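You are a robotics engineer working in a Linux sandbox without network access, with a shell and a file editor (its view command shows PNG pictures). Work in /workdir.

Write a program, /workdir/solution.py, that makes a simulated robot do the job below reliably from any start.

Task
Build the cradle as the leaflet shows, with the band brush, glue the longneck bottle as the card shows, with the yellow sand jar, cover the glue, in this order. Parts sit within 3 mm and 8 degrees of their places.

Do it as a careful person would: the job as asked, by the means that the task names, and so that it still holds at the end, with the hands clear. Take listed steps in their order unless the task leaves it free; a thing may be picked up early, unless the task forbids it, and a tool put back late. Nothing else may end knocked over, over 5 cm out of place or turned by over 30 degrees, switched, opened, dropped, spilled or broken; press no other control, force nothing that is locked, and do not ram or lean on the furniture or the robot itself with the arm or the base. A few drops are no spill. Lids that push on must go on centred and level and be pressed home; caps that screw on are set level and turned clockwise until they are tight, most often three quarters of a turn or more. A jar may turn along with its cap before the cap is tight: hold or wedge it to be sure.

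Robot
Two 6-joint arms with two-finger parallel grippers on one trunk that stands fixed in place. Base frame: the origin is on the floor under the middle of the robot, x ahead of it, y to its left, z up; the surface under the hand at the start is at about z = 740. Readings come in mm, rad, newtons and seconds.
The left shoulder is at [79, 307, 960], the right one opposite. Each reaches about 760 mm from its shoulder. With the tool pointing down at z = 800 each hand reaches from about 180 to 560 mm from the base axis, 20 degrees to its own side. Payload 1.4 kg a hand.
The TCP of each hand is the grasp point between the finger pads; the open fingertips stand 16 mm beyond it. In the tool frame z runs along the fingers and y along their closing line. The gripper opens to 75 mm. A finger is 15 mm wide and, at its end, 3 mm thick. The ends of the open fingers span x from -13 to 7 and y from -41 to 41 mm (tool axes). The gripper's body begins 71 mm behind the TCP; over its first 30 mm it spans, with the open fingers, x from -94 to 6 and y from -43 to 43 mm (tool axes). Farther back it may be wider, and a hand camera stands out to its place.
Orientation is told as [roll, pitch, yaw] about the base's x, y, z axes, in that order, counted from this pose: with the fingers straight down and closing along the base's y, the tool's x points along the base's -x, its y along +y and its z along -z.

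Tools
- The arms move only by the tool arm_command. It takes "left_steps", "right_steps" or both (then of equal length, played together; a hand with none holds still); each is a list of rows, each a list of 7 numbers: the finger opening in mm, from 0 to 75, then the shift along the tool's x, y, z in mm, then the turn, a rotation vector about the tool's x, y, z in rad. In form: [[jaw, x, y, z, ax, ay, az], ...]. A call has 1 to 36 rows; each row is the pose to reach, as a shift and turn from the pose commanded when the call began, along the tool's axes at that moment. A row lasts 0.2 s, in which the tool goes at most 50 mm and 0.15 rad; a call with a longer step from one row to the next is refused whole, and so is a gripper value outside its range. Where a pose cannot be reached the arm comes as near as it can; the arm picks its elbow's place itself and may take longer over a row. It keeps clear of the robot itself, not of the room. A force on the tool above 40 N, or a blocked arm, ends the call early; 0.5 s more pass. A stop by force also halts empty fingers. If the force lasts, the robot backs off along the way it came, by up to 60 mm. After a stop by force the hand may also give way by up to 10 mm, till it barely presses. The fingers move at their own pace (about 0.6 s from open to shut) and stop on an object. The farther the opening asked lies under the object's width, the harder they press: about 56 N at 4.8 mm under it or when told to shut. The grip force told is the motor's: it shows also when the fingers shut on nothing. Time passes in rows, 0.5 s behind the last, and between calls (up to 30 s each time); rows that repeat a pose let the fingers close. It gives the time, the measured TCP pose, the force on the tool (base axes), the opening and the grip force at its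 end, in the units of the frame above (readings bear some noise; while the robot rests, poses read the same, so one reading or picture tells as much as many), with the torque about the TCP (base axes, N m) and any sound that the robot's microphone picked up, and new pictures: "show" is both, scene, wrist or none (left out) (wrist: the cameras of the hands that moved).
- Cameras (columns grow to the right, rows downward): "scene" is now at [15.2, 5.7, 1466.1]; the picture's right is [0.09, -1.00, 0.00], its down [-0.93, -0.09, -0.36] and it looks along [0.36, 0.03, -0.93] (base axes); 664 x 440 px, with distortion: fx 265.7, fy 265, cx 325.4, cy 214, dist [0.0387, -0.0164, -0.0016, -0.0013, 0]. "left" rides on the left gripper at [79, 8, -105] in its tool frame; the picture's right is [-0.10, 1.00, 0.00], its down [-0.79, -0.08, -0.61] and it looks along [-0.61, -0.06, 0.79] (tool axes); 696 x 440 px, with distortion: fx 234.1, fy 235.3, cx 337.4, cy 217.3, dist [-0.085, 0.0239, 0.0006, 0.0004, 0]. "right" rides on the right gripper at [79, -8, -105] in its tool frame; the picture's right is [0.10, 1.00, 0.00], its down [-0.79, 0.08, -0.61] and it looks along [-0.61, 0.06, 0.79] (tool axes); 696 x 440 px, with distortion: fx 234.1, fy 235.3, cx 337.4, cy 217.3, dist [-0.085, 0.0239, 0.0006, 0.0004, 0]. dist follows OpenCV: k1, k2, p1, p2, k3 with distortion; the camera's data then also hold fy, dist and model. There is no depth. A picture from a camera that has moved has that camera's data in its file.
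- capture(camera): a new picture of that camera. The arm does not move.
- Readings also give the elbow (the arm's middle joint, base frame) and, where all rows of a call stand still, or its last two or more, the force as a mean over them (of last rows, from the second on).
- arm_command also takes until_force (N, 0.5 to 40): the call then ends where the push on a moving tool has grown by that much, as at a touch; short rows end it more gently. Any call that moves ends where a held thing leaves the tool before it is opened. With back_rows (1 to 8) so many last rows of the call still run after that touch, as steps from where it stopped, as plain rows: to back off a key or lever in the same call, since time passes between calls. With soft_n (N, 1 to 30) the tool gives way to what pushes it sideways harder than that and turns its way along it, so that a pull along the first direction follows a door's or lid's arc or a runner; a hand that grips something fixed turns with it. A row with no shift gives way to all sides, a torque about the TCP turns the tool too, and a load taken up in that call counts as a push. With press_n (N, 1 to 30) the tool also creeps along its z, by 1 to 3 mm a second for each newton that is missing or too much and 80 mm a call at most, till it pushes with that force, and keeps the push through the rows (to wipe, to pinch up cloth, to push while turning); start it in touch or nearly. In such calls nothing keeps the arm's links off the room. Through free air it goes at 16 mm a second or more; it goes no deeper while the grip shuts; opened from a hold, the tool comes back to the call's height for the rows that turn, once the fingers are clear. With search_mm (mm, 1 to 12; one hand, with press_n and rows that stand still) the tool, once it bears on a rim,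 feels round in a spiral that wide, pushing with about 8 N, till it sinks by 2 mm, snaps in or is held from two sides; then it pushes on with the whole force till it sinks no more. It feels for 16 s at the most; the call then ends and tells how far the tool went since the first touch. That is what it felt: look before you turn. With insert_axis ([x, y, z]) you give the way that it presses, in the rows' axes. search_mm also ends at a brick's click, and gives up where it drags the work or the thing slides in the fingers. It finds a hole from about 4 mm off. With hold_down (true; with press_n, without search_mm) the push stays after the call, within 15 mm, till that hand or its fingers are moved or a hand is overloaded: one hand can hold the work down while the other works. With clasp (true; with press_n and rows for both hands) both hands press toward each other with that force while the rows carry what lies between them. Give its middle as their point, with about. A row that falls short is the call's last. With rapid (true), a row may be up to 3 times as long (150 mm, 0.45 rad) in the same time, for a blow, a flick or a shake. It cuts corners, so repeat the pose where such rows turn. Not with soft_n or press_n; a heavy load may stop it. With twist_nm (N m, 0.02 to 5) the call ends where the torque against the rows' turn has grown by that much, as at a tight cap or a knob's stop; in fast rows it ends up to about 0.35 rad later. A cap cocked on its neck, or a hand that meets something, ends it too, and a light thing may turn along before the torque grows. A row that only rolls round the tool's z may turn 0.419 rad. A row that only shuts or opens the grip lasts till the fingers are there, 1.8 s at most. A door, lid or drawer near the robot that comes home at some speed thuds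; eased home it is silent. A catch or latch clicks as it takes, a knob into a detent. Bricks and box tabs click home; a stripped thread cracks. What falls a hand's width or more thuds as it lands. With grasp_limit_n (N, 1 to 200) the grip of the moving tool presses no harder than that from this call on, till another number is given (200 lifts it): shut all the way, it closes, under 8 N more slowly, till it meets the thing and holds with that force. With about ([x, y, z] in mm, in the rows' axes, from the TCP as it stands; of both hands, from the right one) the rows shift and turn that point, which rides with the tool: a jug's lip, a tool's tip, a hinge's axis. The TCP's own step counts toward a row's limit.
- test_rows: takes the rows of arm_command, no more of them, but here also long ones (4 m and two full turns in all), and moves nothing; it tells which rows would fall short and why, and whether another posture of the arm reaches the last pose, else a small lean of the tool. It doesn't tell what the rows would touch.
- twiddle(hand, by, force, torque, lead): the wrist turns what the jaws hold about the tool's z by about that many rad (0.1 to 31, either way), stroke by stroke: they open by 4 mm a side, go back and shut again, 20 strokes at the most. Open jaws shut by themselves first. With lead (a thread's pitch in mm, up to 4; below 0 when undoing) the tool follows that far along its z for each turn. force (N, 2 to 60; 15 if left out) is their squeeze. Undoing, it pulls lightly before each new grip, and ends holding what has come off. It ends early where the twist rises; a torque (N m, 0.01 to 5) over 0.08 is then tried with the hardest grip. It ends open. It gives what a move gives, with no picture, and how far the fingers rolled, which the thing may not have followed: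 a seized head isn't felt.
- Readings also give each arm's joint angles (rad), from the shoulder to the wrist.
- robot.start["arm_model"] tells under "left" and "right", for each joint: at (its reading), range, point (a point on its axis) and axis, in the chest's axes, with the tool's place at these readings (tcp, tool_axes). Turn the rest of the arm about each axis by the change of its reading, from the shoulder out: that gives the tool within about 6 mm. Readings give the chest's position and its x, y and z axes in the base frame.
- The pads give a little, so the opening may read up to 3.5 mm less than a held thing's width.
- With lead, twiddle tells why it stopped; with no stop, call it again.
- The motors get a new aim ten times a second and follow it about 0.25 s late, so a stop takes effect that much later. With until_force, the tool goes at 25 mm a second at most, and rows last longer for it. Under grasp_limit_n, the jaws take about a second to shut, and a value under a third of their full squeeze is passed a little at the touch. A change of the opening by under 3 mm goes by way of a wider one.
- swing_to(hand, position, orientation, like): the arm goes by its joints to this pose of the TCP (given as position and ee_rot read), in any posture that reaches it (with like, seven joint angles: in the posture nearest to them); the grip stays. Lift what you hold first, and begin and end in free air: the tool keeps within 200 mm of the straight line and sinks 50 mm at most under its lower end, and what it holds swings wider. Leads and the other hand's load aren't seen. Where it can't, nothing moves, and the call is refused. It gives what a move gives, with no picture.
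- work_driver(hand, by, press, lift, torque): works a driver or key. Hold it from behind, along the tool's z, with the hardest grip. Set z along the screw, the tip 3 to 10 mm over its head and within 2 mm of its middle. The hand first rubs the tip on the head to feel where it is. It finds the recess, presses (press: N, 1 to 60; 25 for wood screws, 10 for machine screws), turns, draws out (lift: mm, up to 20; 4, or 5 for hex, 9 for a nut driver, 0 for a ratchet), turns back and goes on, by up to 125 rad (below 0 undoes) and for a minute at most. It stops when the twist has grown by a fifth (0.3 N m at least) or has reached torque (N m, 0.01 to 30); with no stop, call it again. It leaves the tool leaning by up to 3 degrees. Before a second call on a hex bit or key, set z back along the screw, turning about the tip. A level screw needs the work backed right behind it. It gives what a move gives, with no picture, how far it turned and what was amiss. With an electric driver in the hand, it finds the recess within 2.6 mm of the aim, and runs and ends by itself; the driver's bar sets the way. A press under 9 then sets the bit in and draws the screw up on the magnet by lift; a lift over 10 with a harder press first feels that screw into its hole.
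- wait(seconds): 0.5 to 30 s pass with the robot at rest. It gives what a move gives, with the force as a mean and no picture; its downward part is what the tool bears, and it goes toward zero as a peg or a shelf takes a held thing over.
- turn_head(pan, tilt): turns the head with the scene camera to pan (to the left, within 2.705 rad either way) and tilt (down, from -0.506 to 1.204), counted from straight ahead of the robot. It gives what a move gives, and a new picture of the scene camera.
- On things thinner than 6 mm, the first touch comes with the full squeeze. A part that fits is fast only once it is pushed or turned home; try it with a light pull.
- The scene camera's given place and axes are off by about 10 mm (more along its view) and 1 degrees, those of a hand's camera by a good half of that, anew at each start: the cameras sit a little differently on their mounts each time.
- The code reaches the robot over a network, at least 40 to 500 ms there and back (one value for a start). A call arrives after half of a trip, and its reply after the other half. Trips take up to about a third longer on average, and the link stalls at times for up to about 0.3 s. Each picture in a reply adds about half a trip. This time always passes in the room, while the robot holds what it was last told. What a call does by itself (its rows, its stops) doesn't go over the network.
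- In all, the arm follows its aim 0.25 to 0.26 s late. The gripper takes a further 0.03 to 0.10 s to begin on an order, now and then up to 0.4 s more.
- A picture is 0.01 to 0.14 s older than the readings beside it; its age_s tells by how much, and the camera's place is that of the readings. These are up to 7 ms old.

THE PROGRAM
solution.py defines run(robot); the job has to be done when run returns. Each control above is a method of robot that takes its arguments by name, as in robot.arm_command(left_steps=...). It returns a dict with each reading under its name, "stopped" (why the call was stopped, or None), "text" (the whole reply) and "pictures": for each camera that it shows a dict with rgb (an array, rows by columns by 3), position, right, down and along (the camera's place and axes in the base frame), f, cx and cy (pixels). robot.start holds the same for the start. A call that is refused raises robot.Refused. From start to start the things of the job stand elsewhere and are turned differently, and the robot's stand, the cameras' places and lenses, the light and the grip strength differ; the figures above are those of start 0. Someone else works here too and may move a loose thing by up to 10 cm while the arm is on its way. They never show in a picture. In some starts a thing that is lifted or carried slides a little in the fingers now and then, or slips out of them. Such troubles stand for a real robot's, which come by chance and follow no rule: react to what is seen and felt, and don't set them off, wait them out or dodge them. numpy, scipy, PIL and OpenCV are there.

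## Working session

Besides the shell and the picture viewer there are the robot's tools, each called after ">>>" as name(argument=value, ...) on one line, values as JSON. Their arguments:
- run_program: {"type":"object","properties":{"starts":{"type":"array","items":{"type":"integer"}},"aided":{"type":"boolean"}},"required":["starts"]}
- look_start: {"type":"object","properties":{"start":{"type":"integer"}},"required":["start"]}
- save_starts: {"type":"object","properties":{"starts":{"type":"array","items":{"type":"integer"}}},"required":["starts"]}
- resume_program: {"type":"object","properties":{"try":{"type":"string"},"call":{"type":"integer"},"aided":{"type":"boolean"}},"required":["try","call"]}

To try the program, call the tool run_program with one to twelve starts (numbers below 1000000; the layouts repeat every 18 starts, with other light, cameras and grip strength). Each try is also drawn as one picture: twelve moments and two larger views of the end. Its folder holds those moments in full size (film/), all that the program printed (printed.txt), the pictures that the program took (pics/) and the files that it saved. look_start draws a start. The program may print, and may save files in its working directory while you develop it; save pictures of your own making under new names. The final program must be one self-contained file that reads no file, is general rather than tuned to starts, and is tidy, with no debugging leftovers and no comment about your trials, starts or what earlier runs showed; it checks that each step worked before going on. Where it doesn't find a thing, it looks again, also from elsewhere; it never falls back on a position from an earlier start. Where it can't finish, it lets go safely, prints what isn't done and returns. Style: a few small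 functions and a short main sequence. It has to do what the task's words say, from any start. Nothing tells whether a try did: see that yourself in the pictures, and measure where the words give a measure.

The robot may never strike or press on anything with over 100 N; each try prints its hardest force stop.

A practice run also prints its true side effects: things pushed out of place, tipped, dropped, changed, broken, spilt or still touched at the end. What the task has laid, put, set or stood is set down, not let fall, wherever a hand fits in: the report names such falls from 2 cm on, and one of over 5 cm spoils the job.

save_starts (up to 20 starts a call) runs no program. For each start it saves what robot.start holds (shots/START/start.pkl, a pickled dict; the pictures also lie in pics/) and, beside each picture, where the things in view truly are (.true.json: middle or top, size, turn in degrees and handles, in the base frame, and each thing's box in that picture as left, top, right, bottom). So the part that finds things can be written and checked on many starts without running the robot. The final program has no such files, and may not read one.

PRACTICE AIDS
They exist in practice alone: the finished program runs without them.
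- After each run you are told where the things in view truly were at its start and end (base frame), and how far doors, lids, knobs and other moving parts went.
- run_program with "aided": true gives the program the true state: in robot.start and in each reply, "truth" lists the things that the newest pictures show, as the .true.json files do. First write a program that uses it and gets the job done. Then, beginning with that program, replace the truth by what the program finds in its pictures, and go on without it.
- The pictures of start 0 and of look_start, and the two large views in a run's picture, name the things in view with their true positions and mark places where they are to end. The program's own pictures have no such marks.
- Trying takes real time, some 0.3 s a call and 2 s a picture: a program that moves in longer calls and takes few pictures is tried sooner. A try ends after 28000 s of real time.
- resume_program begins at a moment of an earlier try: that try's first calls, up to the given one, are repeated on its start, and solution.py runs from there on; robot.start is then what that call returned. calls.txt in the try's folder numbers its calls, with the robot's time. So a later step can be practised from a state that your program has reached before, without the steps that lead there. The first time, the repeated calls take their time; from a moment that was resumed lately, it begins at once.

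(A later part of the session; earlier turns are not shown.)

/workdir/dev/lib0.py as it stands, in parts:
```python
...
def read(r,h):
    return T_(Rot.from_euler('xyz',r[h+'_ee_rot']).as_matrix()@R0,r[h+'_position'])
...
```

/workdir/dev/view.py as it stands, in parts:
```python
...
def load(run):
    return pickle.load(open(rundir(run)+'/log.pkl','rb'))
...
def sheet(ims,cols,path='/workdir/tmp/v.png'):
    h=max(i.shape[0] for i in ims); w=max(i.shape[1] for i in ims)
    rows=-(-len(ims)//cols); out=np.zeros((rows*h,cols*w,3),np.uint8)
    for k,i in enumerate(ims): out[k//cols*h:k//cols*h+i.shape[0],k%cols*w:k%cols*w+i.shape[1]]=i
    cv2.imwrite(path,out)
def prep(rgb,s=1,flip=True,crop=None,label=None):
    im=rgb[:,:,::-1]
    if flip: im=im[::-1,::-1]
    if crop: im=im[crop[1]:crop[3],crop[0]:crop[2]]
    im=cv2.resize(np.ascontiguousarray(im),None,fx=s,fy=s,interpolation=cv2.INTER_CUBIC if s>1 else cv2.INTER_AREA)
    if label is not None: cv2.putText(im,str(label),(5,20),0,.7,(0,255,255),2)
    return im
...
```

```bash
cd /workdir && cat src/j_glue.py dev/debug.py dev/fake.py dev/fake_more.py
```

```text
# ---------------------------------------------------------------- turning the bottle

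CRANK_PLACE = BOTTLE_SEAT @ CRANK_SEAT
STROKE = 52


def roll_of(pose):
    return heading(pose[1:3, 1])


def at_knob(bed, crank_place, lean=8):
    return bed.pose @ shift(*apply(crank_place, (65, 27.2, 0))) @ rx(-lean) @ ry(25) @ DOWN


def crank_sweep(arm, bed):
    """Joint angles that span what the arm goes through as it turns the crank."""
    return [arm.solve(at_knob(bed, CRANK_PLACE @ rx(roll), lean)) for roll, lean in ((90, 8), (180, 8), (270, 8), (0, 60), (90, 60))]


def see_crank(bench):
    picture = bench.left.look()
    picture.fit(bench.bed, bench.fork, bench.pan)
    if not refit(bench.crank, [picture], np.array([3, 1, 1, 0.4, 0.01, 0.01])):
        raise Trouble("the crank is not where it was")
    print('   crank', rel(CRANK_PLACE, bench.crank.local), truth_in_bed(bench))  # DEBUG


def follow_knob(bench):
    """Places the crank by the hand that holds its knob."""
    place = inv(bench.bed.pose) @ bench.left.tool.pose @ inv(bench.knob_grip)
    bench.crank.assume(bench.bed, shift(place[0, 3], 0, CRANK_PLACE[2, 3]) @ rx(roll_of(place)), (1, 0.4, 0.4, 0.08, 0.005, 0.005))
    print('   follow', rel(CRANK_PLACE, place))  # DEBUG
    return place[0, 3] - CRANK_PLACE[0, 3]


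def hold_knob(bench, creep=2.0):
    """Pinches the crank's knob with the hand rolled back for a stroke, and pushes back a bottle that has crept."""
    arm, bed, crank = bench.left, bench.bed, bench.crank
    if arm.jaw > 0:
        arm.jaw = 32
        travel(arm, at_knob(bed, crank.local) @ shift(z=-35))
        see_crank(bench)
    arm.grip(26)
    arm.slide(at_knob(bed, crank.local), pace=0.6)
    see_crank(bench)
    arm.trim(at_knob(bed, crank.local), loose=arm.tool.pose[:3, 2], within=0.9)
    arm.grip(0, grasp_limit_n=15)
    if abs(arm.opening - 13) > 3:
        raise Trouble("missed the crank's knob")
    bench.knob_grip = inv(crank.pose) @ arm.tool.pose
    if follow_knob(bench) > creep:
        home = bed.pose @ CRANK_PLACE @ rx(roll_of(crank.local)) @ bench.knob_grip
        for force in (1, 2, 3, 4):
            arm.press(home, (0, 0, 0), -force * bed.pose[:3, 0])
            if follow_knob(bench) < 0.3:
                break
        arm.follow([arm.angles])


def leave_knob(bench):
    if bench.left.jaw == 0:
        let_go(bench.left, 35)


def cranking(bench, start, angle, rows):
    """The way that rolls the hand which holds the knob about the bottle's axis."""
    poses = [bench.bed.pose @ CRANK_PLACE @ rx(roll) @ bench.knob_grip for roll in start - np.linspace(0, angle, rows + 1)[1:]]
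    return np.array([bench.left.straight(pose, pose)[-1] for pose in poses])


def turn_bottle(bench):
    bench.left.follow(cranking(bench, roll_of(bench.crank.local), STROKE, 12), 0.5)
    follow_knob(bench)


def widest_gap(rolls):
    rolls = np.sort(np.mod(rolls, 360))
    return np.diff(rolls, append=rolls[0] + 360).max() if len(rolls) else 360


# ---------------------------------------------------------------- glue and sand

TIP = np.array([-91.5, 0, 0])
WHITE_LINE, BLUE_BAND = 153, 184.7
BAND_MIDDLE = (WHITE_LINE + BLUE_BAND) / 2
LINE = WHITE_LINE + 4, BLUE_BAND - 4
PORTIONS, LAST_TILT = 8, 130


def neck_top(bench, along):
    """The top of the bottle's neck at this length, in the bed's axes."""
    radius = np.interp(along, (152, 162, 184.7), (18, 17, 15.2))
    return apply(inv(bench.bed.pose) @ bench.bottle.pose, (along, 0, 0)) + radius * UP


def standing(yaw, lean):
    """The pose of the brush with its tip on the origin."""
    return rz(yaw) @ ry(lean - 90) @ shift(*-TIP)


def is_wet(picture, brush):
    """Whether the dark bristles are white with glue."""
    red, _, blue = picture.colours(apply(brush.pose, np.linspace((-87, 0, 0), (-77, 0, 0), 12))).mean(0)
    print('   bristles', red, blue)  # DEBUG
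    return blue > 0.55 * red


def dip(arm, jar):
    brush, space = arm.held, Space(arm, [jar])

    def at(yaw, back, height, lean):
        return shift(*jar.place) @ rz(yaw) @ shift(-back, 0, height) @ standing(0, lean) @ inv(brush.local)

    yaw = easiest([(0, yaw) for yaw in ALL_ROUND], lambda yaw: space.strain(at(yaw, 25, 120, 30), at(yaw, 5, 52, 15)), "dip the brush")
    travel(arm, at(yaw, 25, 120, 30))
    picture = arm.look()
    if not refit(jar, [picture], spread(5, 0.1, 0.1, 0)):
        raise Trouble("the glue jar is not where it was")
    arm.slide(at(yaw, 0, 110, 15), at(yaw, 5, 52, 15))
    arm.slide(at(yaw, 0, 110, 15), at(yaw, 25, 120, 30))


def zigzag(bench, stance):
    """Draws the brush to and fro along the top of the band through one stroke of the crank, and learns how it drags."""
    arm, bed, brush, roll = bench.right, bench.bed, bench.brush, roll_of(bench.crank.local)

    def at(along, height=1):
        return bed.pose @ shift(*neck_top(bench, along) + height * UP) @ stance @ inv(brush.local)

    stops = [LINE[1] - 4, *LINE, *LINE]
    arm.slide(at(stops[0], 8), at(stops[0]), pace=0.15)
    for step, (start, end) in enumerate(zip(stops, stops[1:])):
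        way, push = paced(arm.straight(at(start), at(start)) + arm.straight(at(start), at(end)), 0.08), bench.pushes[step % 2]
        crank_way = cranking(bench, roll - step * STROKE / 4, STROKE / 4, len(way))
        if arm.send(arm.steps(way, (apply(brush.local, TIP), bed.pose[:3, :3] @ push)), bench.left.steps(crank_way))["stopped"]:
            raise Trouble("a stroke of the brush was stopped")
        follow_knob(bench)
        miss = neck_top(bench, end) - apply(inv(bed.pose) @ brush.pose, TIP)
        push[:2] = np.clip(push[:2] + (0.12, 0.02) * np.clip(miss[:2], -4, 4), (-2, -0.6), (2, 0.6))
        print('   stroke', end, -miss.round(1), push.round(2))  # DEBUG
        bench.glued.append(roll_of(bench.crank.local))
    arm.slide(at(stops[0], 8))


def glue_part(bench):
    """Dips the brush and glues as much of the band as one dip is good for."""
    bed, brush, top = bench.bed, bench.brush, shift(*neck_top(bench, BAND_MIDDLE))
    seats = [top @ standing(yaw, lean) for yaw in range(-50, -19, 10) for lean in (15, 22)]
    arm = fetch(brush, bed.pose @ seats, bench.right)
    dip(arm, bench.glue_jar)
    stance = inv(top) @ bring(arm, bed, seats, shift(z=22))
    if not is_wet(measure(arm, bed), brush):
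        raise Trouble("the brush took no glue")
    for _ in range(2):
        hold_knob(bench)
        zigzag(bench, stance)
    leave_knob(bench)


def put_back(arm, support, home):
    """Sets the held tool down where it was."""
    thing = arm.held

    def at(seat, height):
        return up(height, support.pose @ seat @ inv(thing.local))

    space = Space(arm, [thing], arm.opening + 10)
    seat = easiest([(slant(at(seat, 0)), seat) for seat in home @ thing.twins],
                   lambda seat: space.strain(at(seat, 3), at(seat, 40)), f"put the {thing.name} back")
    travel(arm, at(seat, 40), allowed=unspilt(thing))
    picture = arm.look()
    picture.fit(support)
    refit(thing, [picture], SLIDE, arm.tool)
    arm.slide(at(seat, 10))
    arm.trim(at(seat, 10))
    arm.slide(at(seat, -1), pace=0.06)
    release(arm, support)


def unspilt(thing):
    return lambda pose: thing.solid is not SAND_JAR or (pose @ thing.local)[2, 2] > 0.5


def pouring(bench, way, tilt):
    """The pose of the sand jar that is tipped over the neck; `way` is the direction of the stream and the side of the lip."""
    lip = neck_top(bench, BAND_MIDDLE - 3) + (22 + 85 * max(0, np.cos((tilt - 10) * DEG))) * UP
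    return bench.bed.pose @ shift(*lip) @ rz(way[0]) @ shift(-7) @ ry(tilt) @ shift(-21.5, 0, -77.3) @ rz(way[1])


def pour_ways(bench, grip):
    """The options of pouring with the jar in this grip, and their strain."""
    space, ways = Space(bench.right, [bench.sand_jar], 46), itertools.product((-120, -105, -90, 90, 105, 120), ALL_ROUND)
    options = [(cost + abs(way[0] - 90) / 40, way) for way in ways if (cost := slant(pouring(bench, way, 90) @ grip)) < 3]
    return options, lambda way: space.strain(*[pouring(bench, way, tilt) @ grip for tilt in (LAST_TILT, 100, 60, 25)])


def sand_in_pan(picture, pan):
    """The share of the pan's visible floor that is yellow."""
    floor, eye = apply(pan.pose, np.mgrid[-27:28:2, -48:49:2, 2:3].reshape(3, -1).T), picture.camera.place
    floor = floor[~hidden(floor - eye, pan.room.triangles(but=(pan, pan.parent)) - eye)]
    hue, saturation, _ = cv2.cvtColor(picture.colours(floor)[None], cv2.COLOR_RGB2HSV)[0].T
    return np.mean((abs(hue - 24.0) < 9) & (saturation > 120))


def pour_sand(bench):
    """Tips the jar over the band again and again, a little further each time, and turns the bottle on in between."""
    arm, jar = bench.right, bench.sand_jar
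    if arm.held is not jar:
        costs = {round(grip.pose[2, 2], 2): cheapest(*pour_ways(bench, grip.pose))[0] for grip in jar.grips[:3]}
        print('   costs', costs)  # DEBUG
        pick(arm, jar, jar.grips, lambda grip: costs[round(grip.pose[2, 2], 2)] - grip.cost, 60)
    way = easiest(*pour_ways(bench, inv(jar.local)), "pour the sand")
    print('   way', way)  # DEBUG

    def at(tilt):
        return pouring(bench, way, tilt) @ inv(jar.local)

    def has_run():
        picture = arm.look()
        picture.fit(*bench.bed.with_load())
        if not refit(jar, [picture], SLIDE, arm.tool):
            raise Trouble("the sand jar is not seen in the hand")
        print('   sand', bench.tilt, sand_in_pan(picture, bench.pan), rel(np.eye(4), jar.local))  # DEBUG
        return sand_in_pan(picture, bench.pan) > 0.1

    hold_knob(bench)
    travel(arm, at(25), 0.5, unspilt(jar))
    has_run()
    while len(bench.sanded) < PORTIONS:
        bench.tilt += (LAST_TILT - bench.tilt) / (PORTIONS - len(bench.sanded)) if bench.sanded else 2
        if bench.tilt > LAST_TILT + 1:
            raise Trouble("no sand comes out of the jar")
        arm.slide(*map(at, np.linspace(25, bench.tilt, 10)), pace=0.4)
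        arm.rest(3)
        arm.slide(*map(at, np.linspace(bench.tilt, 25, 10)), pace=0.6)
        if has_run():
            bench.sanded.append(roll_of(bench.crank.local))
            turn_bottle(bench)
            hold_knob(bench)

# ======================================================= DEBUG
import pickle, os, time, sys, traceback
np.set_printoptions(suppress=True, linewidth=200, precision=2)
FITS={}; LOG=[]; NFIT=[0]; TRUTH={}
NAMES={'bed':'cradle bed','cheek':'roller cheek','roller':'rubber roller','end stop':'end stop','fork':'neck fork','pan':'catch pan','guard':'sand guard','bottle':'longneck bottle','crank':'crank cork','brush':'band brush','sand jar':'yellow sand jar','glue jar':'glue jar','parts tray':'cradle parts tray','bottle tray':'bottle and brush tray'}
CENTRE={'bed':(0,0,-8),'cheek':(0,0,21),'roller':(0,0,0),'end stop':(0,0,43),'fork':(0,0,34.5),'pan':(0,0,11),'guard':(0,0,48),'bottle':(114,0,0),'crank':(37,12,0),'brush':(0,0,0),'sand jar':(0,0,39),'glue jar':(0,0,47),'parts tray':(0,0,21),'bottle tray':(0,0,21)}
class Spy:
    def __init__(s,robot): s._r=robot; s.start=robot.start; s.Refused=robot.Refused; s.n=0; s.t=robot.start.get('time_s',0); s.keep(robot.start,'start',{}); globals()['SPY']=s
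    def keep(s,r,name,k):
        s.t=r.get('time_s',s.t)
        if r.get('truth'): TRUTH['now']=r['truth']
        LOG.append(dict({a:b for a,b in r.items() if a!='pictures'},call=name,args=k,n=s.n))
        extra={a:b for a,b in r.items() if not a.startswith(('left_','right_','chest','head','left joints','right joints')) and a not in('time_s','text','pictures','truth') and b}
        if extra and name!='start': print(f'   [{s.n} t={s.t:.0f}]',name,extra)
    def __getattr__(s,name):
        f=getattr(s._r,name)
        def g(**k):
            s.n+=1; r=f(**k); s.keep(r,name,k); return r
        return g
def truth_error(thing):
    if thing.name not in NAMES: return ''
    c=apply(thing.pose,CENTRE[thing.name]); T=[np.array(t['centre'])-c for t in TRUTH.get('now',[]) if t['name']==NAMES[thing.name]]
    return min(T,key=norm).round(1) if T else ''
def draw(pic,name,label=''):
    s=2; im=cv2.resize(np.ascontiguousarray(pic.rgb[:,:,::-1]),None,fx=s,fy=s,interpolation=cv2.INTER_CUBIC)
    if getattr(pic,'last',None):
        for p,g,c in zip(*pic.last[:3]): cv2.circle(im,tuple(np.int32(((p+.5)*s-.5)*8)),7,(0,255,0) if c>.3 and abs(g)<1 else (255,0,255),-1,cv2.LINE_AA,3)
    if pic.camera.name=='camera': im=np.ascontiguousarray(im[::-1,::-1])
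    cv2.imwrite(name,im,[cv2.IMWRITE_JPEG_QUALITY,88])
_fit=Picture.fit
def fit(self,*things,**k):
    t=time.process_time(); self.last=None; rel=inv(self.camera.pose)@things[0].pose
    r=_fit(self,*things,**k); NFIT[0]+=1
    d=to_step(inv(rel)@inv(self.camera.pose)@things[0].pose); d[3:]/=DEG
    print(f'  fit{NFIT[0]} [{SPY.n} t={SPY.t:.0f}]','+'.join(t.name for t in things[:2]),len(things),f'{self.last[3]:.2f}' if self.last else None,'' if r else 'FAIL','moved',d.round(1),'truth',truth_error(things[0]))
    FITS[NFIT[0]]=dict(call=SPY.n,cam=getattr(self,'who',None),camera=self.camera.pose,poses=[(f.name,f.pose) for f in self.room.frames if isinstance(f,Thing) and f.local is not None])
    draw(self,f'fit{NFIT[0]:03d}.jpg'); return r
Picture.fit=fit
_send=Arm.send
def send(self,aims,beside=None,**k):
    m0=self.motors.copy(); r=_send(self,aims,beside,**k)
    LOG[-1].update(hand=self.name,aims=np.array(aims),before=m0,motors=self.motors.copy(),wanted=getattr(self,'wanted',None),sense=getattr(self,'sense',None),held=self.held and self.held.name,tool=self.tool.pose,caller=[f.name for f in traceback.extract_stack()[-6:-1]])
    return r
Arm.send=send
def rel(a,b):
    d=to_step(inv(a)@b); d[3:]/=DEG; return d.round(2)
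def from_truth(b):
    T={t['name']:t for t in TRUTH['now']}
    def P(n,z): t=T[NAMES[n]]; return shift(t['centre'][0]+2,t['centre'][1]-2,z)@rz(t['yaw'])
    sp=spread(4,.05,.02,1.5)
    b.bed.assume(None,P('bed',756),sp); b.parts_tray.assume(None,P('parts tray',740),sp); b.bottle_tray.assume(None,P('bottle tray',740),sp)
    b.glue_jar.assume(None,P('glue jar',740),sp); b.sand_jar.assume(None,P('sand jar',740),sp); b.pan.assume(None,P('pan',T['catch pan']['centre'][2]-11),sp)
    b.crank.assume(None,P('crank',T['crank cork']['centre'][2])@rz(-90)@shift(-37,-12,0),spread(4,2,5,5))
    for th,L in zip([*b.cheeks,b.stop,b.fork,b.guard,*b.rollers],[shift(-95,75,6),shift(-40,75,6),shift(15,75,6),shift(75,75,6),shift(-62,-2,6)@rz(90),shift(-62,-105,22),shift(-62,-50,22)]): th.assume(b.parts_tray,L,spread(.5,.2,.5,.5))
    b.bottle.assume(b.bottle_tray,shift(-116,28,39),spread(.7,.3,.3,.3)); b.brush.assume(b.bottle_tray,shift(-42.4,-45,25.3),spread(.7,.3,.7,.3))
def checkpoint(b,name):
    F=b.room.frames
    st=dict(cov=b.room.covariance,frames=[(f.name,f.local,F.index(f.parent) if f.parent else None) for f in F],arms=[dict(aim=a.aim,jaw=a.jaw,friction=a.friction,readings=a.joints.readings,held=F.index(a.held) if a.held else None) for a in (b.left,b.right)],extra={k:v for k,v in b.__dict__.items() if isinstance(v,(np.ndarray,float,int)) or k in("glued","sanded")})
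    pickle.dump(st,open(f'ck_{name}.pkl','wb')); print('CHECKPOINT',name,'call',SPY.n,'t',SPY.t)
def restore(b,path):
    st=pickle.load(open(path,'rb')); F=b.room.frames; n=len(st['cov']); b.room.covariance[:n,:n]=st['cov']; b.__dict__.update(st['extra'])
    for f,(n,l,p) in zip(F,st['frames']): assert f.name==n; f.local=l; f.parent=None if p is None else F[p]
    for a,s in zip((b.left,b.right),st['arms']): a.aim,a.jaw,a.friction,a.joints.readings=s['aim'],s['jaw'],s['friction'],s['readings']; a.held=None if s['held'] is None else F[s['held']]
_run=globals().get('run')
def run(robot):
    so=sys.stdout
    if not globals().get('FAKE'): sys.stdout=open('out.txt','w',buffering=1)
    try: (globals().get('experiment') or _run)(Spy(robot))
    except Exception: traceback.print_exc(file=sys.stdout)
    finally: pickle.dump(FITS,open('fits.pkl','wb')); pickle.dump(LOG,open('log.pkl','wb')); print('END calls',SPY.n,'t',SPY.t,'cpu',round(time.process_time())); sys.stdout=so
def tr(*names): return [(t['name'][:9],t['centre'],t.get('yaw')) for t in TRUTH['now'] if any(n in t['name'] for n in names)]
def snap(arm,name):
    p=arm.look(); cv2.imwrite(name+'.png',p.rgb[::-1,::-1,::-1]); return p
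_look=Arm.look
def look(self): p=_look(self); p.who=(self.name,SPY.n); return p
Arm.look=look
def truth_in_bed(b):
    T={t['name']:t for t in TRUTH.get('now',[])}; o=[]
    for n in ('longneck bottle','crank cork'):
        if n in T and 'cradle bed' in T: B=T['cradle bed']; o.append(((np.array(T[n]['centre'])-(*B['centre'][:2],809))@b.bed.pose[:3,:3]).round(1))
    return o
def view(b,y,r,d):
    R=b.right; bed=b.bed; R.jaw=20; sp=Space(R,opening=20)
    views=[(abs(dd-d)/20+abs(rr-r)/15+abs(wrapped(yy-y))/30,bed.pose@shift(44,0,53)@rz(yy)@ry(rr-90)@shift(z=dd)@ry(a)@DOWN@shift(*-EYE)) for yy in range(0,360,15) for rr in (30,40,50,60,70,80) for dd in (120,140,160,180,210) for a in (10,22)]
    travel(R,easiest(views,sp.strain,'see')); print('eye',apply(inv(bed.pose),R.camera.place))
"""kinematic stand-in: python3 dev/fake.py layouts..."""
import sys,json,pickle,os
src=open('/workdir/solution.py').read(); os.makedirs('/workdir/tmp/fake',exist_ok=True); os.chdir('/workdir/tmp/fake')
exec(src)
class Fake:
    Refused=RuntimeError
    def __init__(s,n):
        s.start=pickle.load(open(f'/workdir/shots/{n}/start.pkl','rb')); s.pics=s.start['pictures']; s.t=0
        T=json.load(open(f'/workdir/tmp/true{n}.json'))
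        if n==15: T.append(dict(name='bottle and brush tray',centre=[569,-419,761],yaw=-91))
        s.truth=s.start['truth']=T; s.cmd={}; s.m={}; s.w={}
        for h,side in(('left',1),('right',-1)):
            q=s.start[h+'_joint angles']; s.cmd[h]=np.array([-side*q[0],q[1],q[3]-np.pi/2,q[4]-np.pi/2,side*(q[5]-np.pi/2),side*q[6]]); s.m[h]=s.cmd[h].copy(); s.w[h]=75
    def reply(s):
        r=dict(stopped=None,text='',pictures=s.pics,time_s=s.t,truth=s.truth)
        for h,side in(('left',1),('right',-1)):
            a=s.m[h]; r[h+'_joint angles']=[-side*a[0],a[1],0,a[2]+np.pi/2,a[3]+np.pi/2,side*a[4]+np.pi/2,side*a[5]]; r[h+'_gripper_width']=s.w[h]; r[h+'_wrist_force']=[0,0,0]
        return r
    def arm_command(s,**k):
        for h in('left','right'):
            rows=k.get(h+'_steps')
            if not rows: continue
            arm=getattr(BENCH,h); assert len(rows)<=36; O=P=chain(s.cmd[h])[-1]
            for row in rows:
                Q=O@from_step(row[1:]); d=to_step(inv(P)@Q); assert norm(d[:3])<=50 and norm(d[3:])<=.15,d; P=Q
                s.cmd[h]=unchain(Q); c=s.cmd[h]-arm.give(s.cmd[h],None); s.m[h]=np.clip(s.m[h],c-FRICTION[0],c+FRICTION[1])
            assert 0<=row[0]<=75
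            if row[0]>0: s.w[h]=row[0]
            elif 'grasp_limit_n' in k:
                near=sorted((norm(inv(t.pose)[:3]@arm.tool.pose[:,3]-g.pose[:3,3]),g.width) for t in BENCH.room.frames if getattr(t,'grips',None) and t.local is not None and norm(t.place-arm.tool.place)<150 for g in [*t.grips,*t.spare])
                s.w[h]=near[0][1] if near and near[0][0]<6 else 0
            n=len(rows)
        s.t+=.2*n+.75
        return s.reply()
    def swing_to(s,hand,position,orientation):
        P=shift(*position); P[:3,:3]=Rotation.from_euler('xyz',orientation).as_matrix(); s.cmd[hand]=unchain(shift(-60,-300 if hand=='left' else 300,-900)@P@DOWN); s.t+=1; return s.reply()
    def turn_head(s,**k): return s.reply()
    capture=wait=turn_head
_bi=Bench.__init__
def bi(self,robot): globals()['BENCH']=self; _bi(self,robot)
Bench.__init__=bi
def pinit(self,camera,data):
    self.camera,self.room,self.rgb=camera,camera.room,data['rgb']; self.focus=np.array([data['f']]*2); self.centre=np.array([data['cx'],data['cy']]); self.lens=np.array(data['dist']); self.size=np.array(self.rgb.shape[1::-1])
Picture.__init__=pinit; Picture.fit=lambda *a,**k:1.0
FAKE=True
if os.path.exists('/workdir/dev/fake_more.py'): exec(open('/workdir/dev/fake_more.py').read())
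for n in sys.argv[1:]:
    print('######## layout',n); LOG.clear(); run(Fake(int(n)))
_restore=restore
def restore(b,path):
    _restore(b,path); F=SPY._r
    for a in (b.left,b.right): F.cmd[a.name]=a.aim.copy(); F.m[a.name]=a.joints.readings.copy()
_give=Arm.give
Arm.give=lambda self,angles,push:_give(self,angles,None)
_ac=Fake.arm_command
def ac(s,**k):
    r=_ac(s,**k)
    if k.get('left_steps') and k.get('right_steps') and BENCH.left.held is BENCH.crank: r['heard']='snap'
    return r
Fake.arm_command=ac
_sip=sand_in_pan
def sand_in_pan(p,pan): _sip(p,pan); return float(BENCH.tilt>113)
```

```bash
cd /workdir && cat dev/lib.py dev/ft.py dev/e12.py dev/e5.py dev/tail.sh dev/sub.py; ls runs | tail -20; ls tmp | head -50
```

```text
import sys; sys.path.insert(0,'/workdir/dev')
from view import *
import json
exec(''.join(open(f).read()+'\n' for f in sorted(glob.glob('/workdir/src/*.py'))))
np.set_printoptions(suppress=True,precision=1,linewidth=200)
def fitpic(r,i,s=1,crop=None): return prep(cv2.imread(f'{rundir(r)}/fit{i:03d}.jpg')[:,:,::-1],s/2,False,crop and [2*c for c in crop],i)
def snappic(r,n,s=1,crop=None): return prep(cv2.imread(f'{rundir(r)}/{n}.png')[:,:,::-1],s,False,crop,n)
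def rawpic(r,n,cam):
    calls=[x['n'] for x in load(r) if x['args'].get('show') or x['call'] in('turn_head','capture')]
    nums=sorted({int(os.path.basename(f).split('_')[0]) for f in glob.glob(rundir(r)+'/pics/*.png')})
    n=nums[len(nums)-len(calls)+calls.index(n)]
    d=json.load(open(f'{rundir(r)}/pics/{n:03d}_{cam}.json')); d['rgb']=cv2.imread(f'{rundir(r)}/pics/{n:03d}_{cam}.png')[:,:,::-1]; return d

def fitdata(r,i):
    F=pickle.load(open(rundir(r)+'/fits.pkl','rb'))[i]; d=rawpic(r,F['cam'][1],F['cam'][0]); return F,d,dict(F['poses'])
def unwrap(r,i,s=3):
    "rows: crank roll at which this line is on top (0..360), columns: length 140..195"
    F,d,P=fitdata(r,i); xs=np.arange(140,195,1/s); th=np.arange(0,360,1.)*DEG; X,T=np.meshgrid(xs,th); R=np.interp(X,(142,152,162,184.7,208),(20.7,18,17,15.2,13.2))
    N=np.stack([0*T,np.sin(T),np.cos(T)],-1); V=inv(F['camera'])@P['bottle']; Q=apply(V,N*R[...,None]+X[...,None]*[1,0,0]); c=-(unit(Q)*(N@V[:3,:3].T)).sum(2)
    uv=proj(d,Q).astype(np.float32); return cv2.remap(np.ascontiguousarray(d['rgb'][:,:,::-1]),uv[...,0],uv[...,1],cv2.INTER_CUBIC),c
def coat(r,L):
    U=[unwrap(r,i) for i in L]; k=np.argmax([c.mean(1) for _,c in U],0); im=np.array([U[j][0][n]*(U[j][1][n].mean()>.3) for n,j in enumerate(k)],np.uint8)
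    for t in range(0,360,30): cv2.putText(im,str(t),(0,t+8),0,.3,(0,255,255))
    return im
exec(open('/workdir/dev/lib.py').read())
exec(open('/workdir/dev/debug.py').read().split('class Spy')[0])
import time,types
def bench_for(d,cam=None):
    b=Bench(types.SimpleNamespace(start=pickle.load(open('/workdir/shots/0/start.pkl','rb')),turn_head=lambda **k:{'pictures':{'scene':d}}))
    for a in b.arms: a.joints.readings=a.solve(PARKED[a.name])-a.joints.local
    pack_trays(b); return b
def err(th,T):
    t=[t for t in T if t['name']==NAMES.get(th.name)]
    if not t: return np.r_[th.place[:2],heading(th.pose[:,0])].round().astype(int).tolist()
    e=int(norm((np.array(t[0]['centre'])-apply(th.pose,CENTRE[th.name]))[:2]))
    return (e,int(wrapped(heading(th.pose[:,0])-t[0]['yaw']))) if len(th.twins)==1 else e
def overlay(pic,things,s=1):
    im=prep(pic.rgb,s,False)
    for th in things:
        if th.place[2]>0:
            for p in pic.pixels(apply(th.pose,pic.outlines([th])[0][1])): cv2.circle(im,tuple(np.int32((p+.5)*s)),0,(255,0,255),-1)
    return im
def head_pass(d,T):
    b=bench_for(d); p=look_round(b,0); see_table(b,p); o=[b.table_corners.astype(int).ravel().tolist()]
    things=(b.leaflet,b.card,b.bed,b.parts_tray,b.bottle_tray,b.glue_jar,b.sand_jar,b.crank,b.pan)
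    for th in things:
        SCORES.clear(); P=likely_poses(b,p,th,b.table_corners,30)
        if P: th.assume(None,P[0],th.slack)
        o.append(f'{th.name[:2]} {err(th,T)} {"/".join(str(int(100*s)) for s in SCORES[:2])}'.replace(', ',','))
    print(*o,sep=' | '); return b,p,things
if __name__=='__main__' and len(sys.argv)>1:
    ims=[]
    for f in sorted(glob.glob('/workdir/runs/029_*/views.pkl')):
        v=pickle.load(open(f,'rb'))[1]; b,p,things=head_pass(v[1],v[3]); ims.append(overlay(p,things)[:310,60:600])
    sheet(ims,3); print(time.process_time())
def experiment(robot):
    b=Bench(robot); L=b.left; R=b.right; bed=b.bed
    if robot.start['time_s']>0 or os.environ.get('GLUE'):
        restore(b,'/workdir/runs/013_start23/ck_built.pkl')
        b.brush_home=b.brush.local; b.jar_home=b.sand_jar.pose
        b.crank.attach(bed); b.bottle.assume(b.crank,inv(CRANK_SEAT),spread(.5,.3,.2,.2))
        L.sweep=crank_sweep(L,bed)
        glue_band(b); print('glued',np.round(b.glued))
        put_back(R,b.bottle_tray,b.brush_home); checkpoint(b,'glued')
        pour_sand(b); put_back(R,b.fixtures,b.jar_home); checkpoint(b,'poured')
        view(b,-60,60,130)
        for i in range(6): snap(R,f'V{i}').fit(b.bottle,bed,b.fork,b.pan); turn_bottle(b); hold_knob(b,2 if i<5 else .5)
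        snap(R,f'V6').fit(b.bottle,bed,b.fork,b.pan); leave_knob(b); return
    D=[]
    def keep(n,d,cam=None): D.append((n,d,cam,TRUTH['now']))
    keep('start',robot.start['pictures']['scene'])
    for a in b.arms: park(a)
    for pan,tilt in ((0,1.1),(.6,1.1),(-.6,1.1)): keep('scene',robot.turn_head(pan=pan,tilt=tilt)['pictures']['scene'])
    for a in b.arms:
        a.look().fit(a.tool)
        for P in (PARKED[a.name],shift(290,130*a.side,980)@DOWN):
            travel(a,P); d=a.rest(show='wrist')['pictures'][a.name]; keep(a.name,d,a.camera.pose)
        park(a)
    pickle.dump(D,open('views.pkl','wb'))
def experiment(robot):
    b=Bench(robot); L=b.left; R=b.right; bed=b.bed
    def parks():
        for a in b.arms: a.jaw=75; park(a)
    parks()
    for a in b.arms: a.look().fit(a.tool)
    robot.turn_head(pan=0,tilt=1.1); from_truth(b)
    set_bed(b,shift(395,15,756)@rz(57))
    for th,loc,half in [(b.cheeks[0],shift(-117.6,0,-10),(0,34.5,0)),(b.cheeks[1],shift(-24.6,0,-10),(0,34.5,0)),(b.rollers[1],shift(-71.1,-24,19.7),None),(b.rollers[0],shift(-71.1,24,19.7),None),(b.pan,shift(42.1,0,-10),(31,52,0)),(b.stop,shift(-136.6,0,-10),(0,15.5,0)),(b.fork,shift(89.1,0,-10),(0,23.7,0)),(b.guard,shift(42.1,62.1,-10)@rz(90),(0,37,0)),(b.bottle,BOTTLE_SEAT,None)]:
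        parks(); print('=====',th.name,round(time.process_time())); checkpoint(b,th.name); set_part(b,th,loc,half)
    parks(); checkpoint(b,'laid'); set_crank(b); parks(); checkpoint(b,'built')
#!/bin/bash
# tail.sh run start pattern|N : compact log
f=$(ls -d /workdir/runs/$(printf %03d $1)_start$2)/out.txt
if [[ $3 =~ ^[0-9]+$ ]]; then grep -v '^ *[~^]\|^  File\|^Traceback\|^    [a-z]\|easiest' $f | tail -n $3; else sed -n "/$3/,${4:-\$}p" $f | grep -v '^ *[~^]\|^  File\|^Traceback\|^    [a-z]\|easiest'; fi | sed 's/  */ /g; s/\[ /[/g; s/\.0\b//g; s/\. / /g; s/-0\b\([^.]\)/0\1/g; s/ t=[0-9]*//; s/ moved//; s/truth/T/; s/np.float64//g' | cut -c1-230
def sub(f,a,b):
    f='/workdir/'+f; s=open(f).read(); assert s.count(a)==1,(f,a,s.count(a)); open(f,'w').write(s.replace(a,b))
def between(f,a,b,new):
    f='/workdir/'+f; s=open(f).read(); i=s.index(a); j=s.index(b,i) if b else len(s); open(f,'w').write(s[:i]+new+s[j:])
018_start23
019_start23
020_start23
021_start23
022_start23
023_start23
024_start23
025_start23
026_start23
027_start23
028_start23
029_start108
029_start109
029_start110
029_start111
029_start112
029_start114
029_start115
029_start116
029_start117
arm.pkl
b1.py
b2.py
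c1.py
c2.py
c3.py
c4.py
c5.py
c6.py
c7.py
c8.py
c9.py
camposes.pkl
e.py
f1.py
fake
k1.py
m0.png
m1.png
m2.png
mont.py
mount_22_left.pkl
mount_22_right.pkl
mount_27_left.pkl
mount_27_right.pkl
mount_2_left.pkl
mount_2_right.pkl
mount_35_left.pkl
mount_35_right.pkl
mount_3_left.pkl
mount_3_right.pkl
mount_43_left.pkl
mount_43_right.pkl
p1.py
t.py
table.txt
true0.json
true1.json
true10.json
true11.json
true12.json
true13.json
true14.json
true15.json
true16.json
true17.json
true2.json
true3.json
true4.json
true5.json
```

```bash
cd /workdir && cat dev/view.py && python3 - <<'E'
exec(open('dev/lib.py').read())
ims=[]
for f in sorted(glob.glob('/workdir/runs/029_*/views.pkl'))[:6]:
    v=pickle.load(open(f,'rb'))[1]; ims.append(prep(v[1]['rgb'],1.3,False)[:450,40:820])
sheet(ims,2)
E
```

```text
import pickle, numpy as np, cv2, sys, glob
import os
if os.path.exists("/workdir/tmp/v.png"): os.remove("/workdir/tmp/v.png")
def rundir(run):
    a=str(run).split(":"); return sorted(glob.glob(f"/workdir/runs/{int(a[0]):03d}_*"+("t"+a[1] if len(a)>1 else "")))[0]
def load(run):
    return pickle.load(open(rundir(run)+'/log.pkl','rb'))
def pics(run):
    return [(c,p,r) for r in load(run) for c,p in r.get('pictures',{}).items()]
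def sheet(ims,cols,path='/workdir/tmp/v.png'):
    h=max(i.shape[0] for i in ims); w=max(i.shape[1] for i in ims)
    rows=-(-len(ims)//cols); out=np.zeros((rows*h,cols*w,3),np.uint8)
    for k,i in enumerate(ims): out[k//cols*h:k//cols*h+i.shape[0],k%cols*w:k%cols*w+i.shape[1]]=i
    cv2.imwrite(path,out)
def prep(rgb,s=1,flip=True,crop=None,label=None):
    im=rgb[:,:,::-1]
    if flip: im=im[::-1,::-1]
    if crop: im=im[crop[1]:crop[3],crop[0]:crop[2]]
    im=cv2.resize(np.ascontiguousarray(im),None,fx=s,fy=s,interpolation=cv2.INTER_CUBIC if s>1 else cv2.INTER_AREA)
    if label is not None: cv2.putText(im,str(label),(5,20),0,.7,(0,255,255),2)
    return im
if __name__=='__main__':
    P=pics(sys.argv[1]); idx=eval(sys.argv[2]); s=float(sys.argv[3]); cols=int(sys.argv[4]); crop=eval(sys.argv[5]) if len(sys.argv)>5 else None
    print(len(P))
    sheet([prep(P[i][1]['rgb'],s,P[i][0]!='scene',crop,i) for i in idx],cols)
COL=[(255,0,0),(0,150,0),(0,0,255),(0,160,200),(200,0,200),(160,160,0),(0,0,0)]
def plot(series,title='',w=420,h=280,line=True):
    im=np.full((h,w,3),255,np.uint8)
    X=np.concatenate([np.asarray(s[0],float) for s in series]); Y=np.concatenate([np.asarray(s[1],float) for s in series])
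    x0,x1,y0,y1=np.nanmin(X),np.nanmax(X)+1e-9,np.nanmin(Y),np.nanmax(Y)+1e-9
    f=lambda x,y:(int(45+(x-x0)/(x1-x0)*(w-55)),int(h-20-(y-y0)/(y1-y0)*(h-40)))
    for t in np.linspace(0,1,5):
        x=x0+t*(x1-x0); y=y0+t*(y1-y0)
        cv2.line(im,f(x,y0),f(x,y1),(225,)*3); cv2.line(im,f(x0,y),f(x1,y),(225,)*3)
        cv2.putText(im,f'{x:.4g}',(f(x,y0)[0]-20,h-5),0,.35,(0,0,0)); cv2.putText(im,f'{y:.4g}',(0,f(x0,y)[1]+3),0,.35,(0,0,0))
    for k,(xs,ys) in enumerate(series):
        P=[f(x,y) for x,y in zip(xs,ys) if np.isfinite(y)]
        for p in P: cv2.circle(im,p,2,COL[k%7],-1)
        if line: cv2.polylines(im,[np.array(P)],False,COL[k%7],1,cv2.LINE_AA)
    cv2.putText(im,title,(50,14),0,.45,(0,0,0))
    return im
def Kof(p): return np.array([[p['f'],0,p['cx']],[0,p['fy'],p['cy']],[0,0,1]])
def camT(p):
    T=np.eye(4); u,_,v=np.linalg.svd(np.c_[p['right'],p['down'],p['along']]); T[:3,:3]=u@v; T[:3,3]=p['position']; return T
def proj(p,X):
    x,y=X[...,0]/X[...,2],X[...,1]/X[...,2]; k1,k2,p1,p2,_=p['dist']; r=x*x+y*y; g=1+k1*r+k2*r*r
    return np.stack([p['f']*(x*g+2*p1*x*y+p2*(r+2*x*x))+p['cx'],p['fy']*(y*g+p1*(r+2*y*y)+2*p2*x*y)+p['cy']],-1)
def rect(p,T,xr,yr,s=6,grid=10,gamma=1):
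    "T: plane frame in camera; returns ortho picture"
    xs=np.arange(xr[0],xr[1],1/s); ys=np.arange(yr[1],yr[0],-1/s); X,Y=np.meshgrid(xs,ys)
    uv=proj(p,X[...,None]*T[:3,0]+Y[...,None]*T[:3,1]+T[:3,3]).astype(np.float32)
    im=cv2.remap(np.ascontiguousarray(p['rgb'][:,:,::-1]),uv[...,0],uv[...,1],cv2.INTER_CUBIC)
    im=((im/255.)**gamma*255).astype(np.uint8)
    if not grid: return im
    ov=im.copy()
    for x in range(int(np.ceil(xr[0]/grid))*grid,int(xr[1]),grid):
        u=int(round((x-xr[0])*s)); cv2.line(ov,(u,0),(u,len(ys)),(255,255,0)); cv2.putText(ov,str(x),(u+1,10),0,.35,(0,255,255)); cv2.putText(im,str(x),(u+1,10),0,.35,(0,255,255))
    for y in range(int(np.ceil(yr[0]/grid))*grid,int(yr[1]),grid):
        v=int(round((yr[1]-y)*s)); cv2.line(ov,(0,v),(len(xs),v),(255,255,0)); cv2.putText(ov,str(y),(0,v-2),0,.35,(0,255,255)); cv2.putText(im,str(y),(0,v-2),0,.35,(0,255,255))
    return cv2.addWeighted(im,.7,ov,.3,0)
```

View /workdir/tmp/v.png

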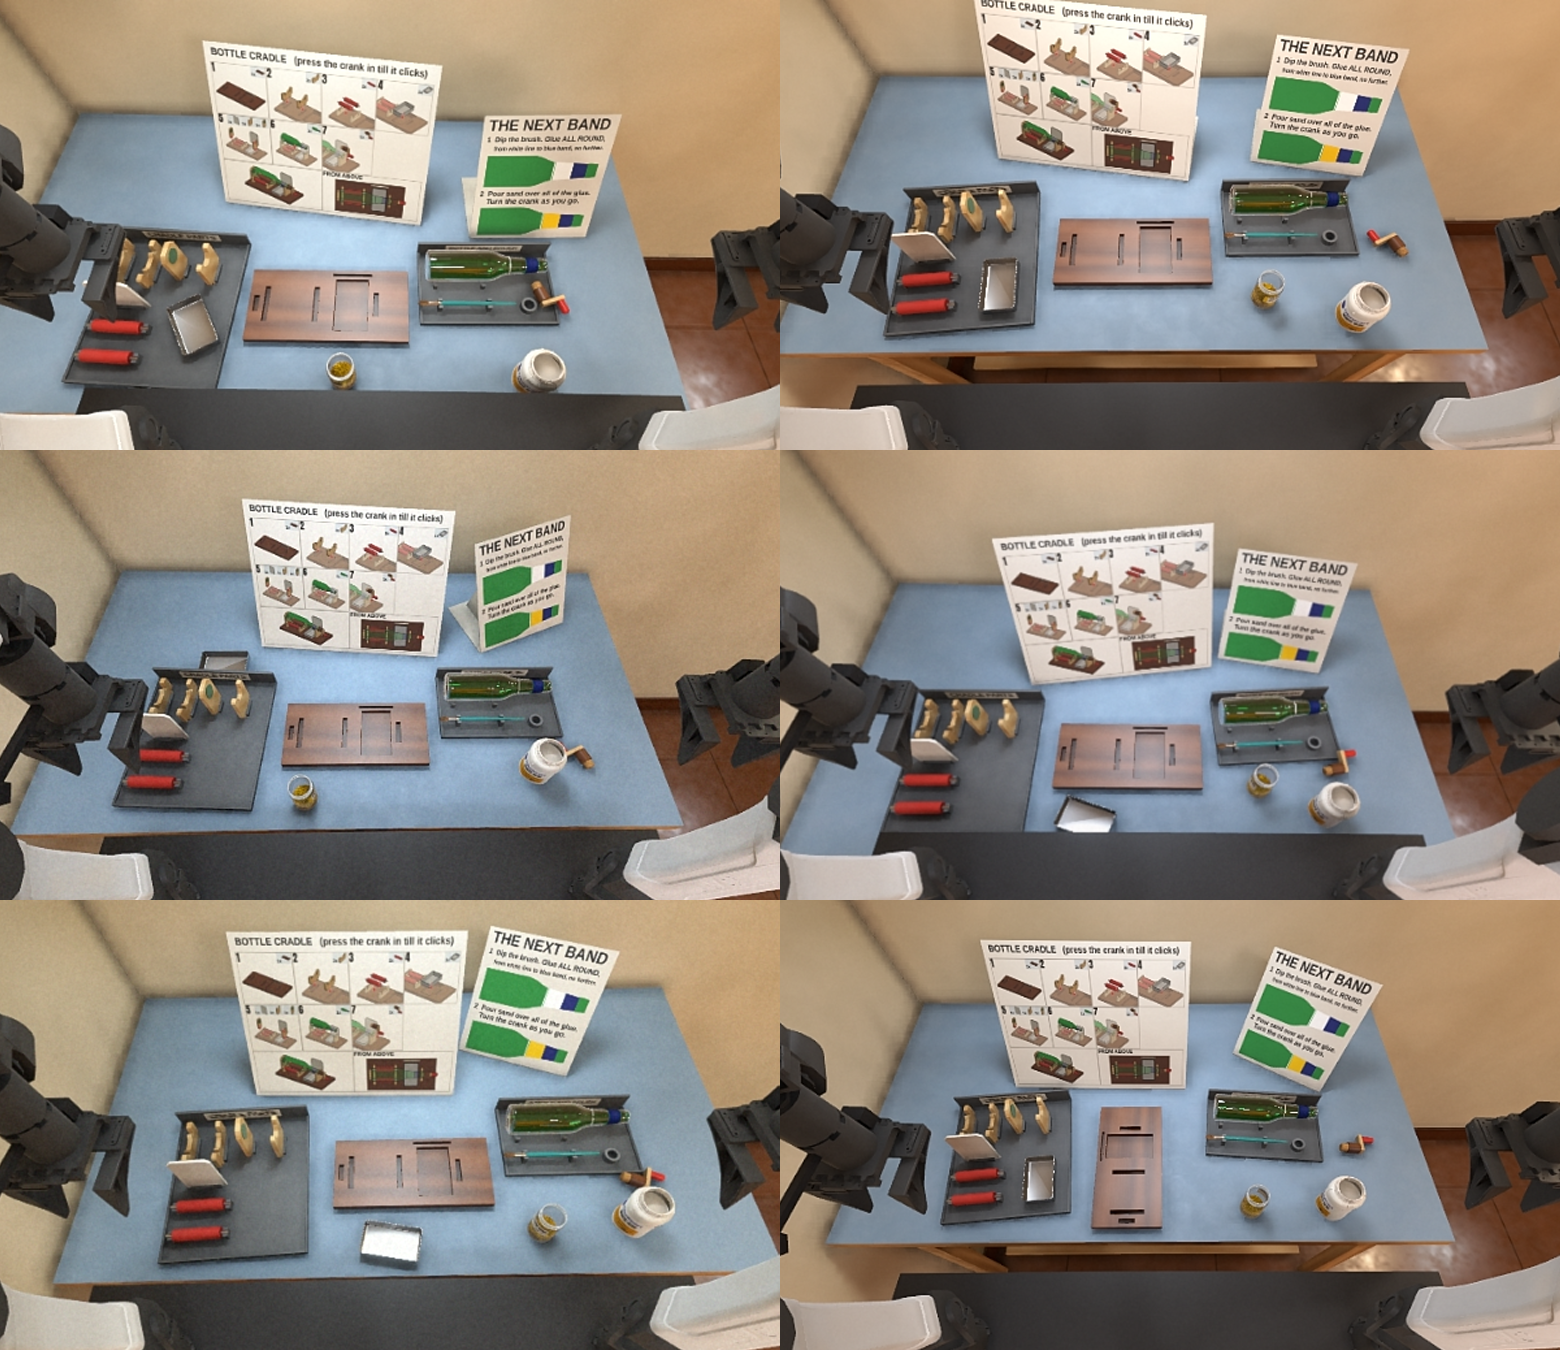

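```bash
cd /workdir && python3 - <<'E'
import pickle,glob,re,collections
C=collections.Counter(); ex={}
for f in sorted(glob.glob('runs/*/log.pkl')):
    try: L=pickle.load(open(f,'rb'))
    except Exception as e: continue
    for r in L:
        t=r.get('text','')
        lines=[l for l in t.split('\n') if not re.match(r'(time_s|left_|right_|chest|head pan|truth|\s*$)',l)]
        for l in lines:
            k=re.sub(r'[-\d.]+','#',l)[:70]
            C[k]+=1; ex[k]=(f[5:18],r.get('stopped'),l[:260])
for k,n in C.most_common(30): print(n,ex[k])
# pan opening
for f in sorted(glob.glob('runs/01[23]*/log.pkl')):
    L=pickle.load(open(f,'rb')); d=collections.defaultdict(list)
    for r in L:
        if r.get('held'): d[r['held']].append(r[r['hand']+'_gripper_width'])
    print(f[5:18],{k:(min(v),max(v)) for k,v in d.items() if k in('pan','guard','bed','crank')})
E
```

```text
3841 ('029_start117/', None, "left joints allow a turn about the tool's z of: [1.745, -2.618]")
2790 ('029_start117/', None, "right joints allow a turn about the tool's z of: [2.967, -1.396]")
532 ('007_start43/l', None, 'taken')
19 ('013_start17/l', None, 'left hand out of reach, approached as far as the arm can: row 1 (row 1: the arm would meet the other arm; short by 9.0 mm and 0.017 rad)')
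10 ('013_start19/l', None, 'right hand out of reach, approached as far as the arm can: row 9 (row 9: the arm would meet the other arm; short by 25.0 mm and 0.087 rad)')
8 ('009_start5/lo', None, 'the left tool went since the first touch: [-0.9, -1.0, -1.7]')
3 ('013_start5/lo', None, 'heard: snap')
2 ('009_start23/l', 'stopped in row 2 (left hand): it sank and bears again, or is held from two sides; the commanded pose is now the measured one', 'stopped in row 2 (left hand): it sank and bears again, or is held from two sides; the commanded pose is now the measured one')
1 ('011_start1/lo', 'stopped in row 10 (left hand): the held thing left the tool; the commanded pose is now the measured one', 'heard: thud')
1 ('011_start1/lo', 'stopped in row 10 (left hand): the held thing left the tool; the commanded pose is now the measured one', 'stopped in row 10 (left hand): the held thing left the tool; the commanded pose is now the measured one')
012_start23/l {'crank': (22.6, 22.6)}
013_start17/l {'bed': (29.8, 29.8), 'pan': (2.4, 2.5)}
013_start19/l {'bed': (29.4, 29.4)}
013_start23/l {'bed': (29.8, 29.8), 'pan': (2.4, 2.4), 'guard': (4.0, 4.0), 'crank': (11.8, 22.6)}
013_start5/lo {'bed': (29.7, 29.7), 'pan': (2.4, 2.4), 'guard': (4.2, 4.2), 'crank': (11.7, 22.5)}
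013_start6/lo {'bed': (29.8, 29.8)}
```

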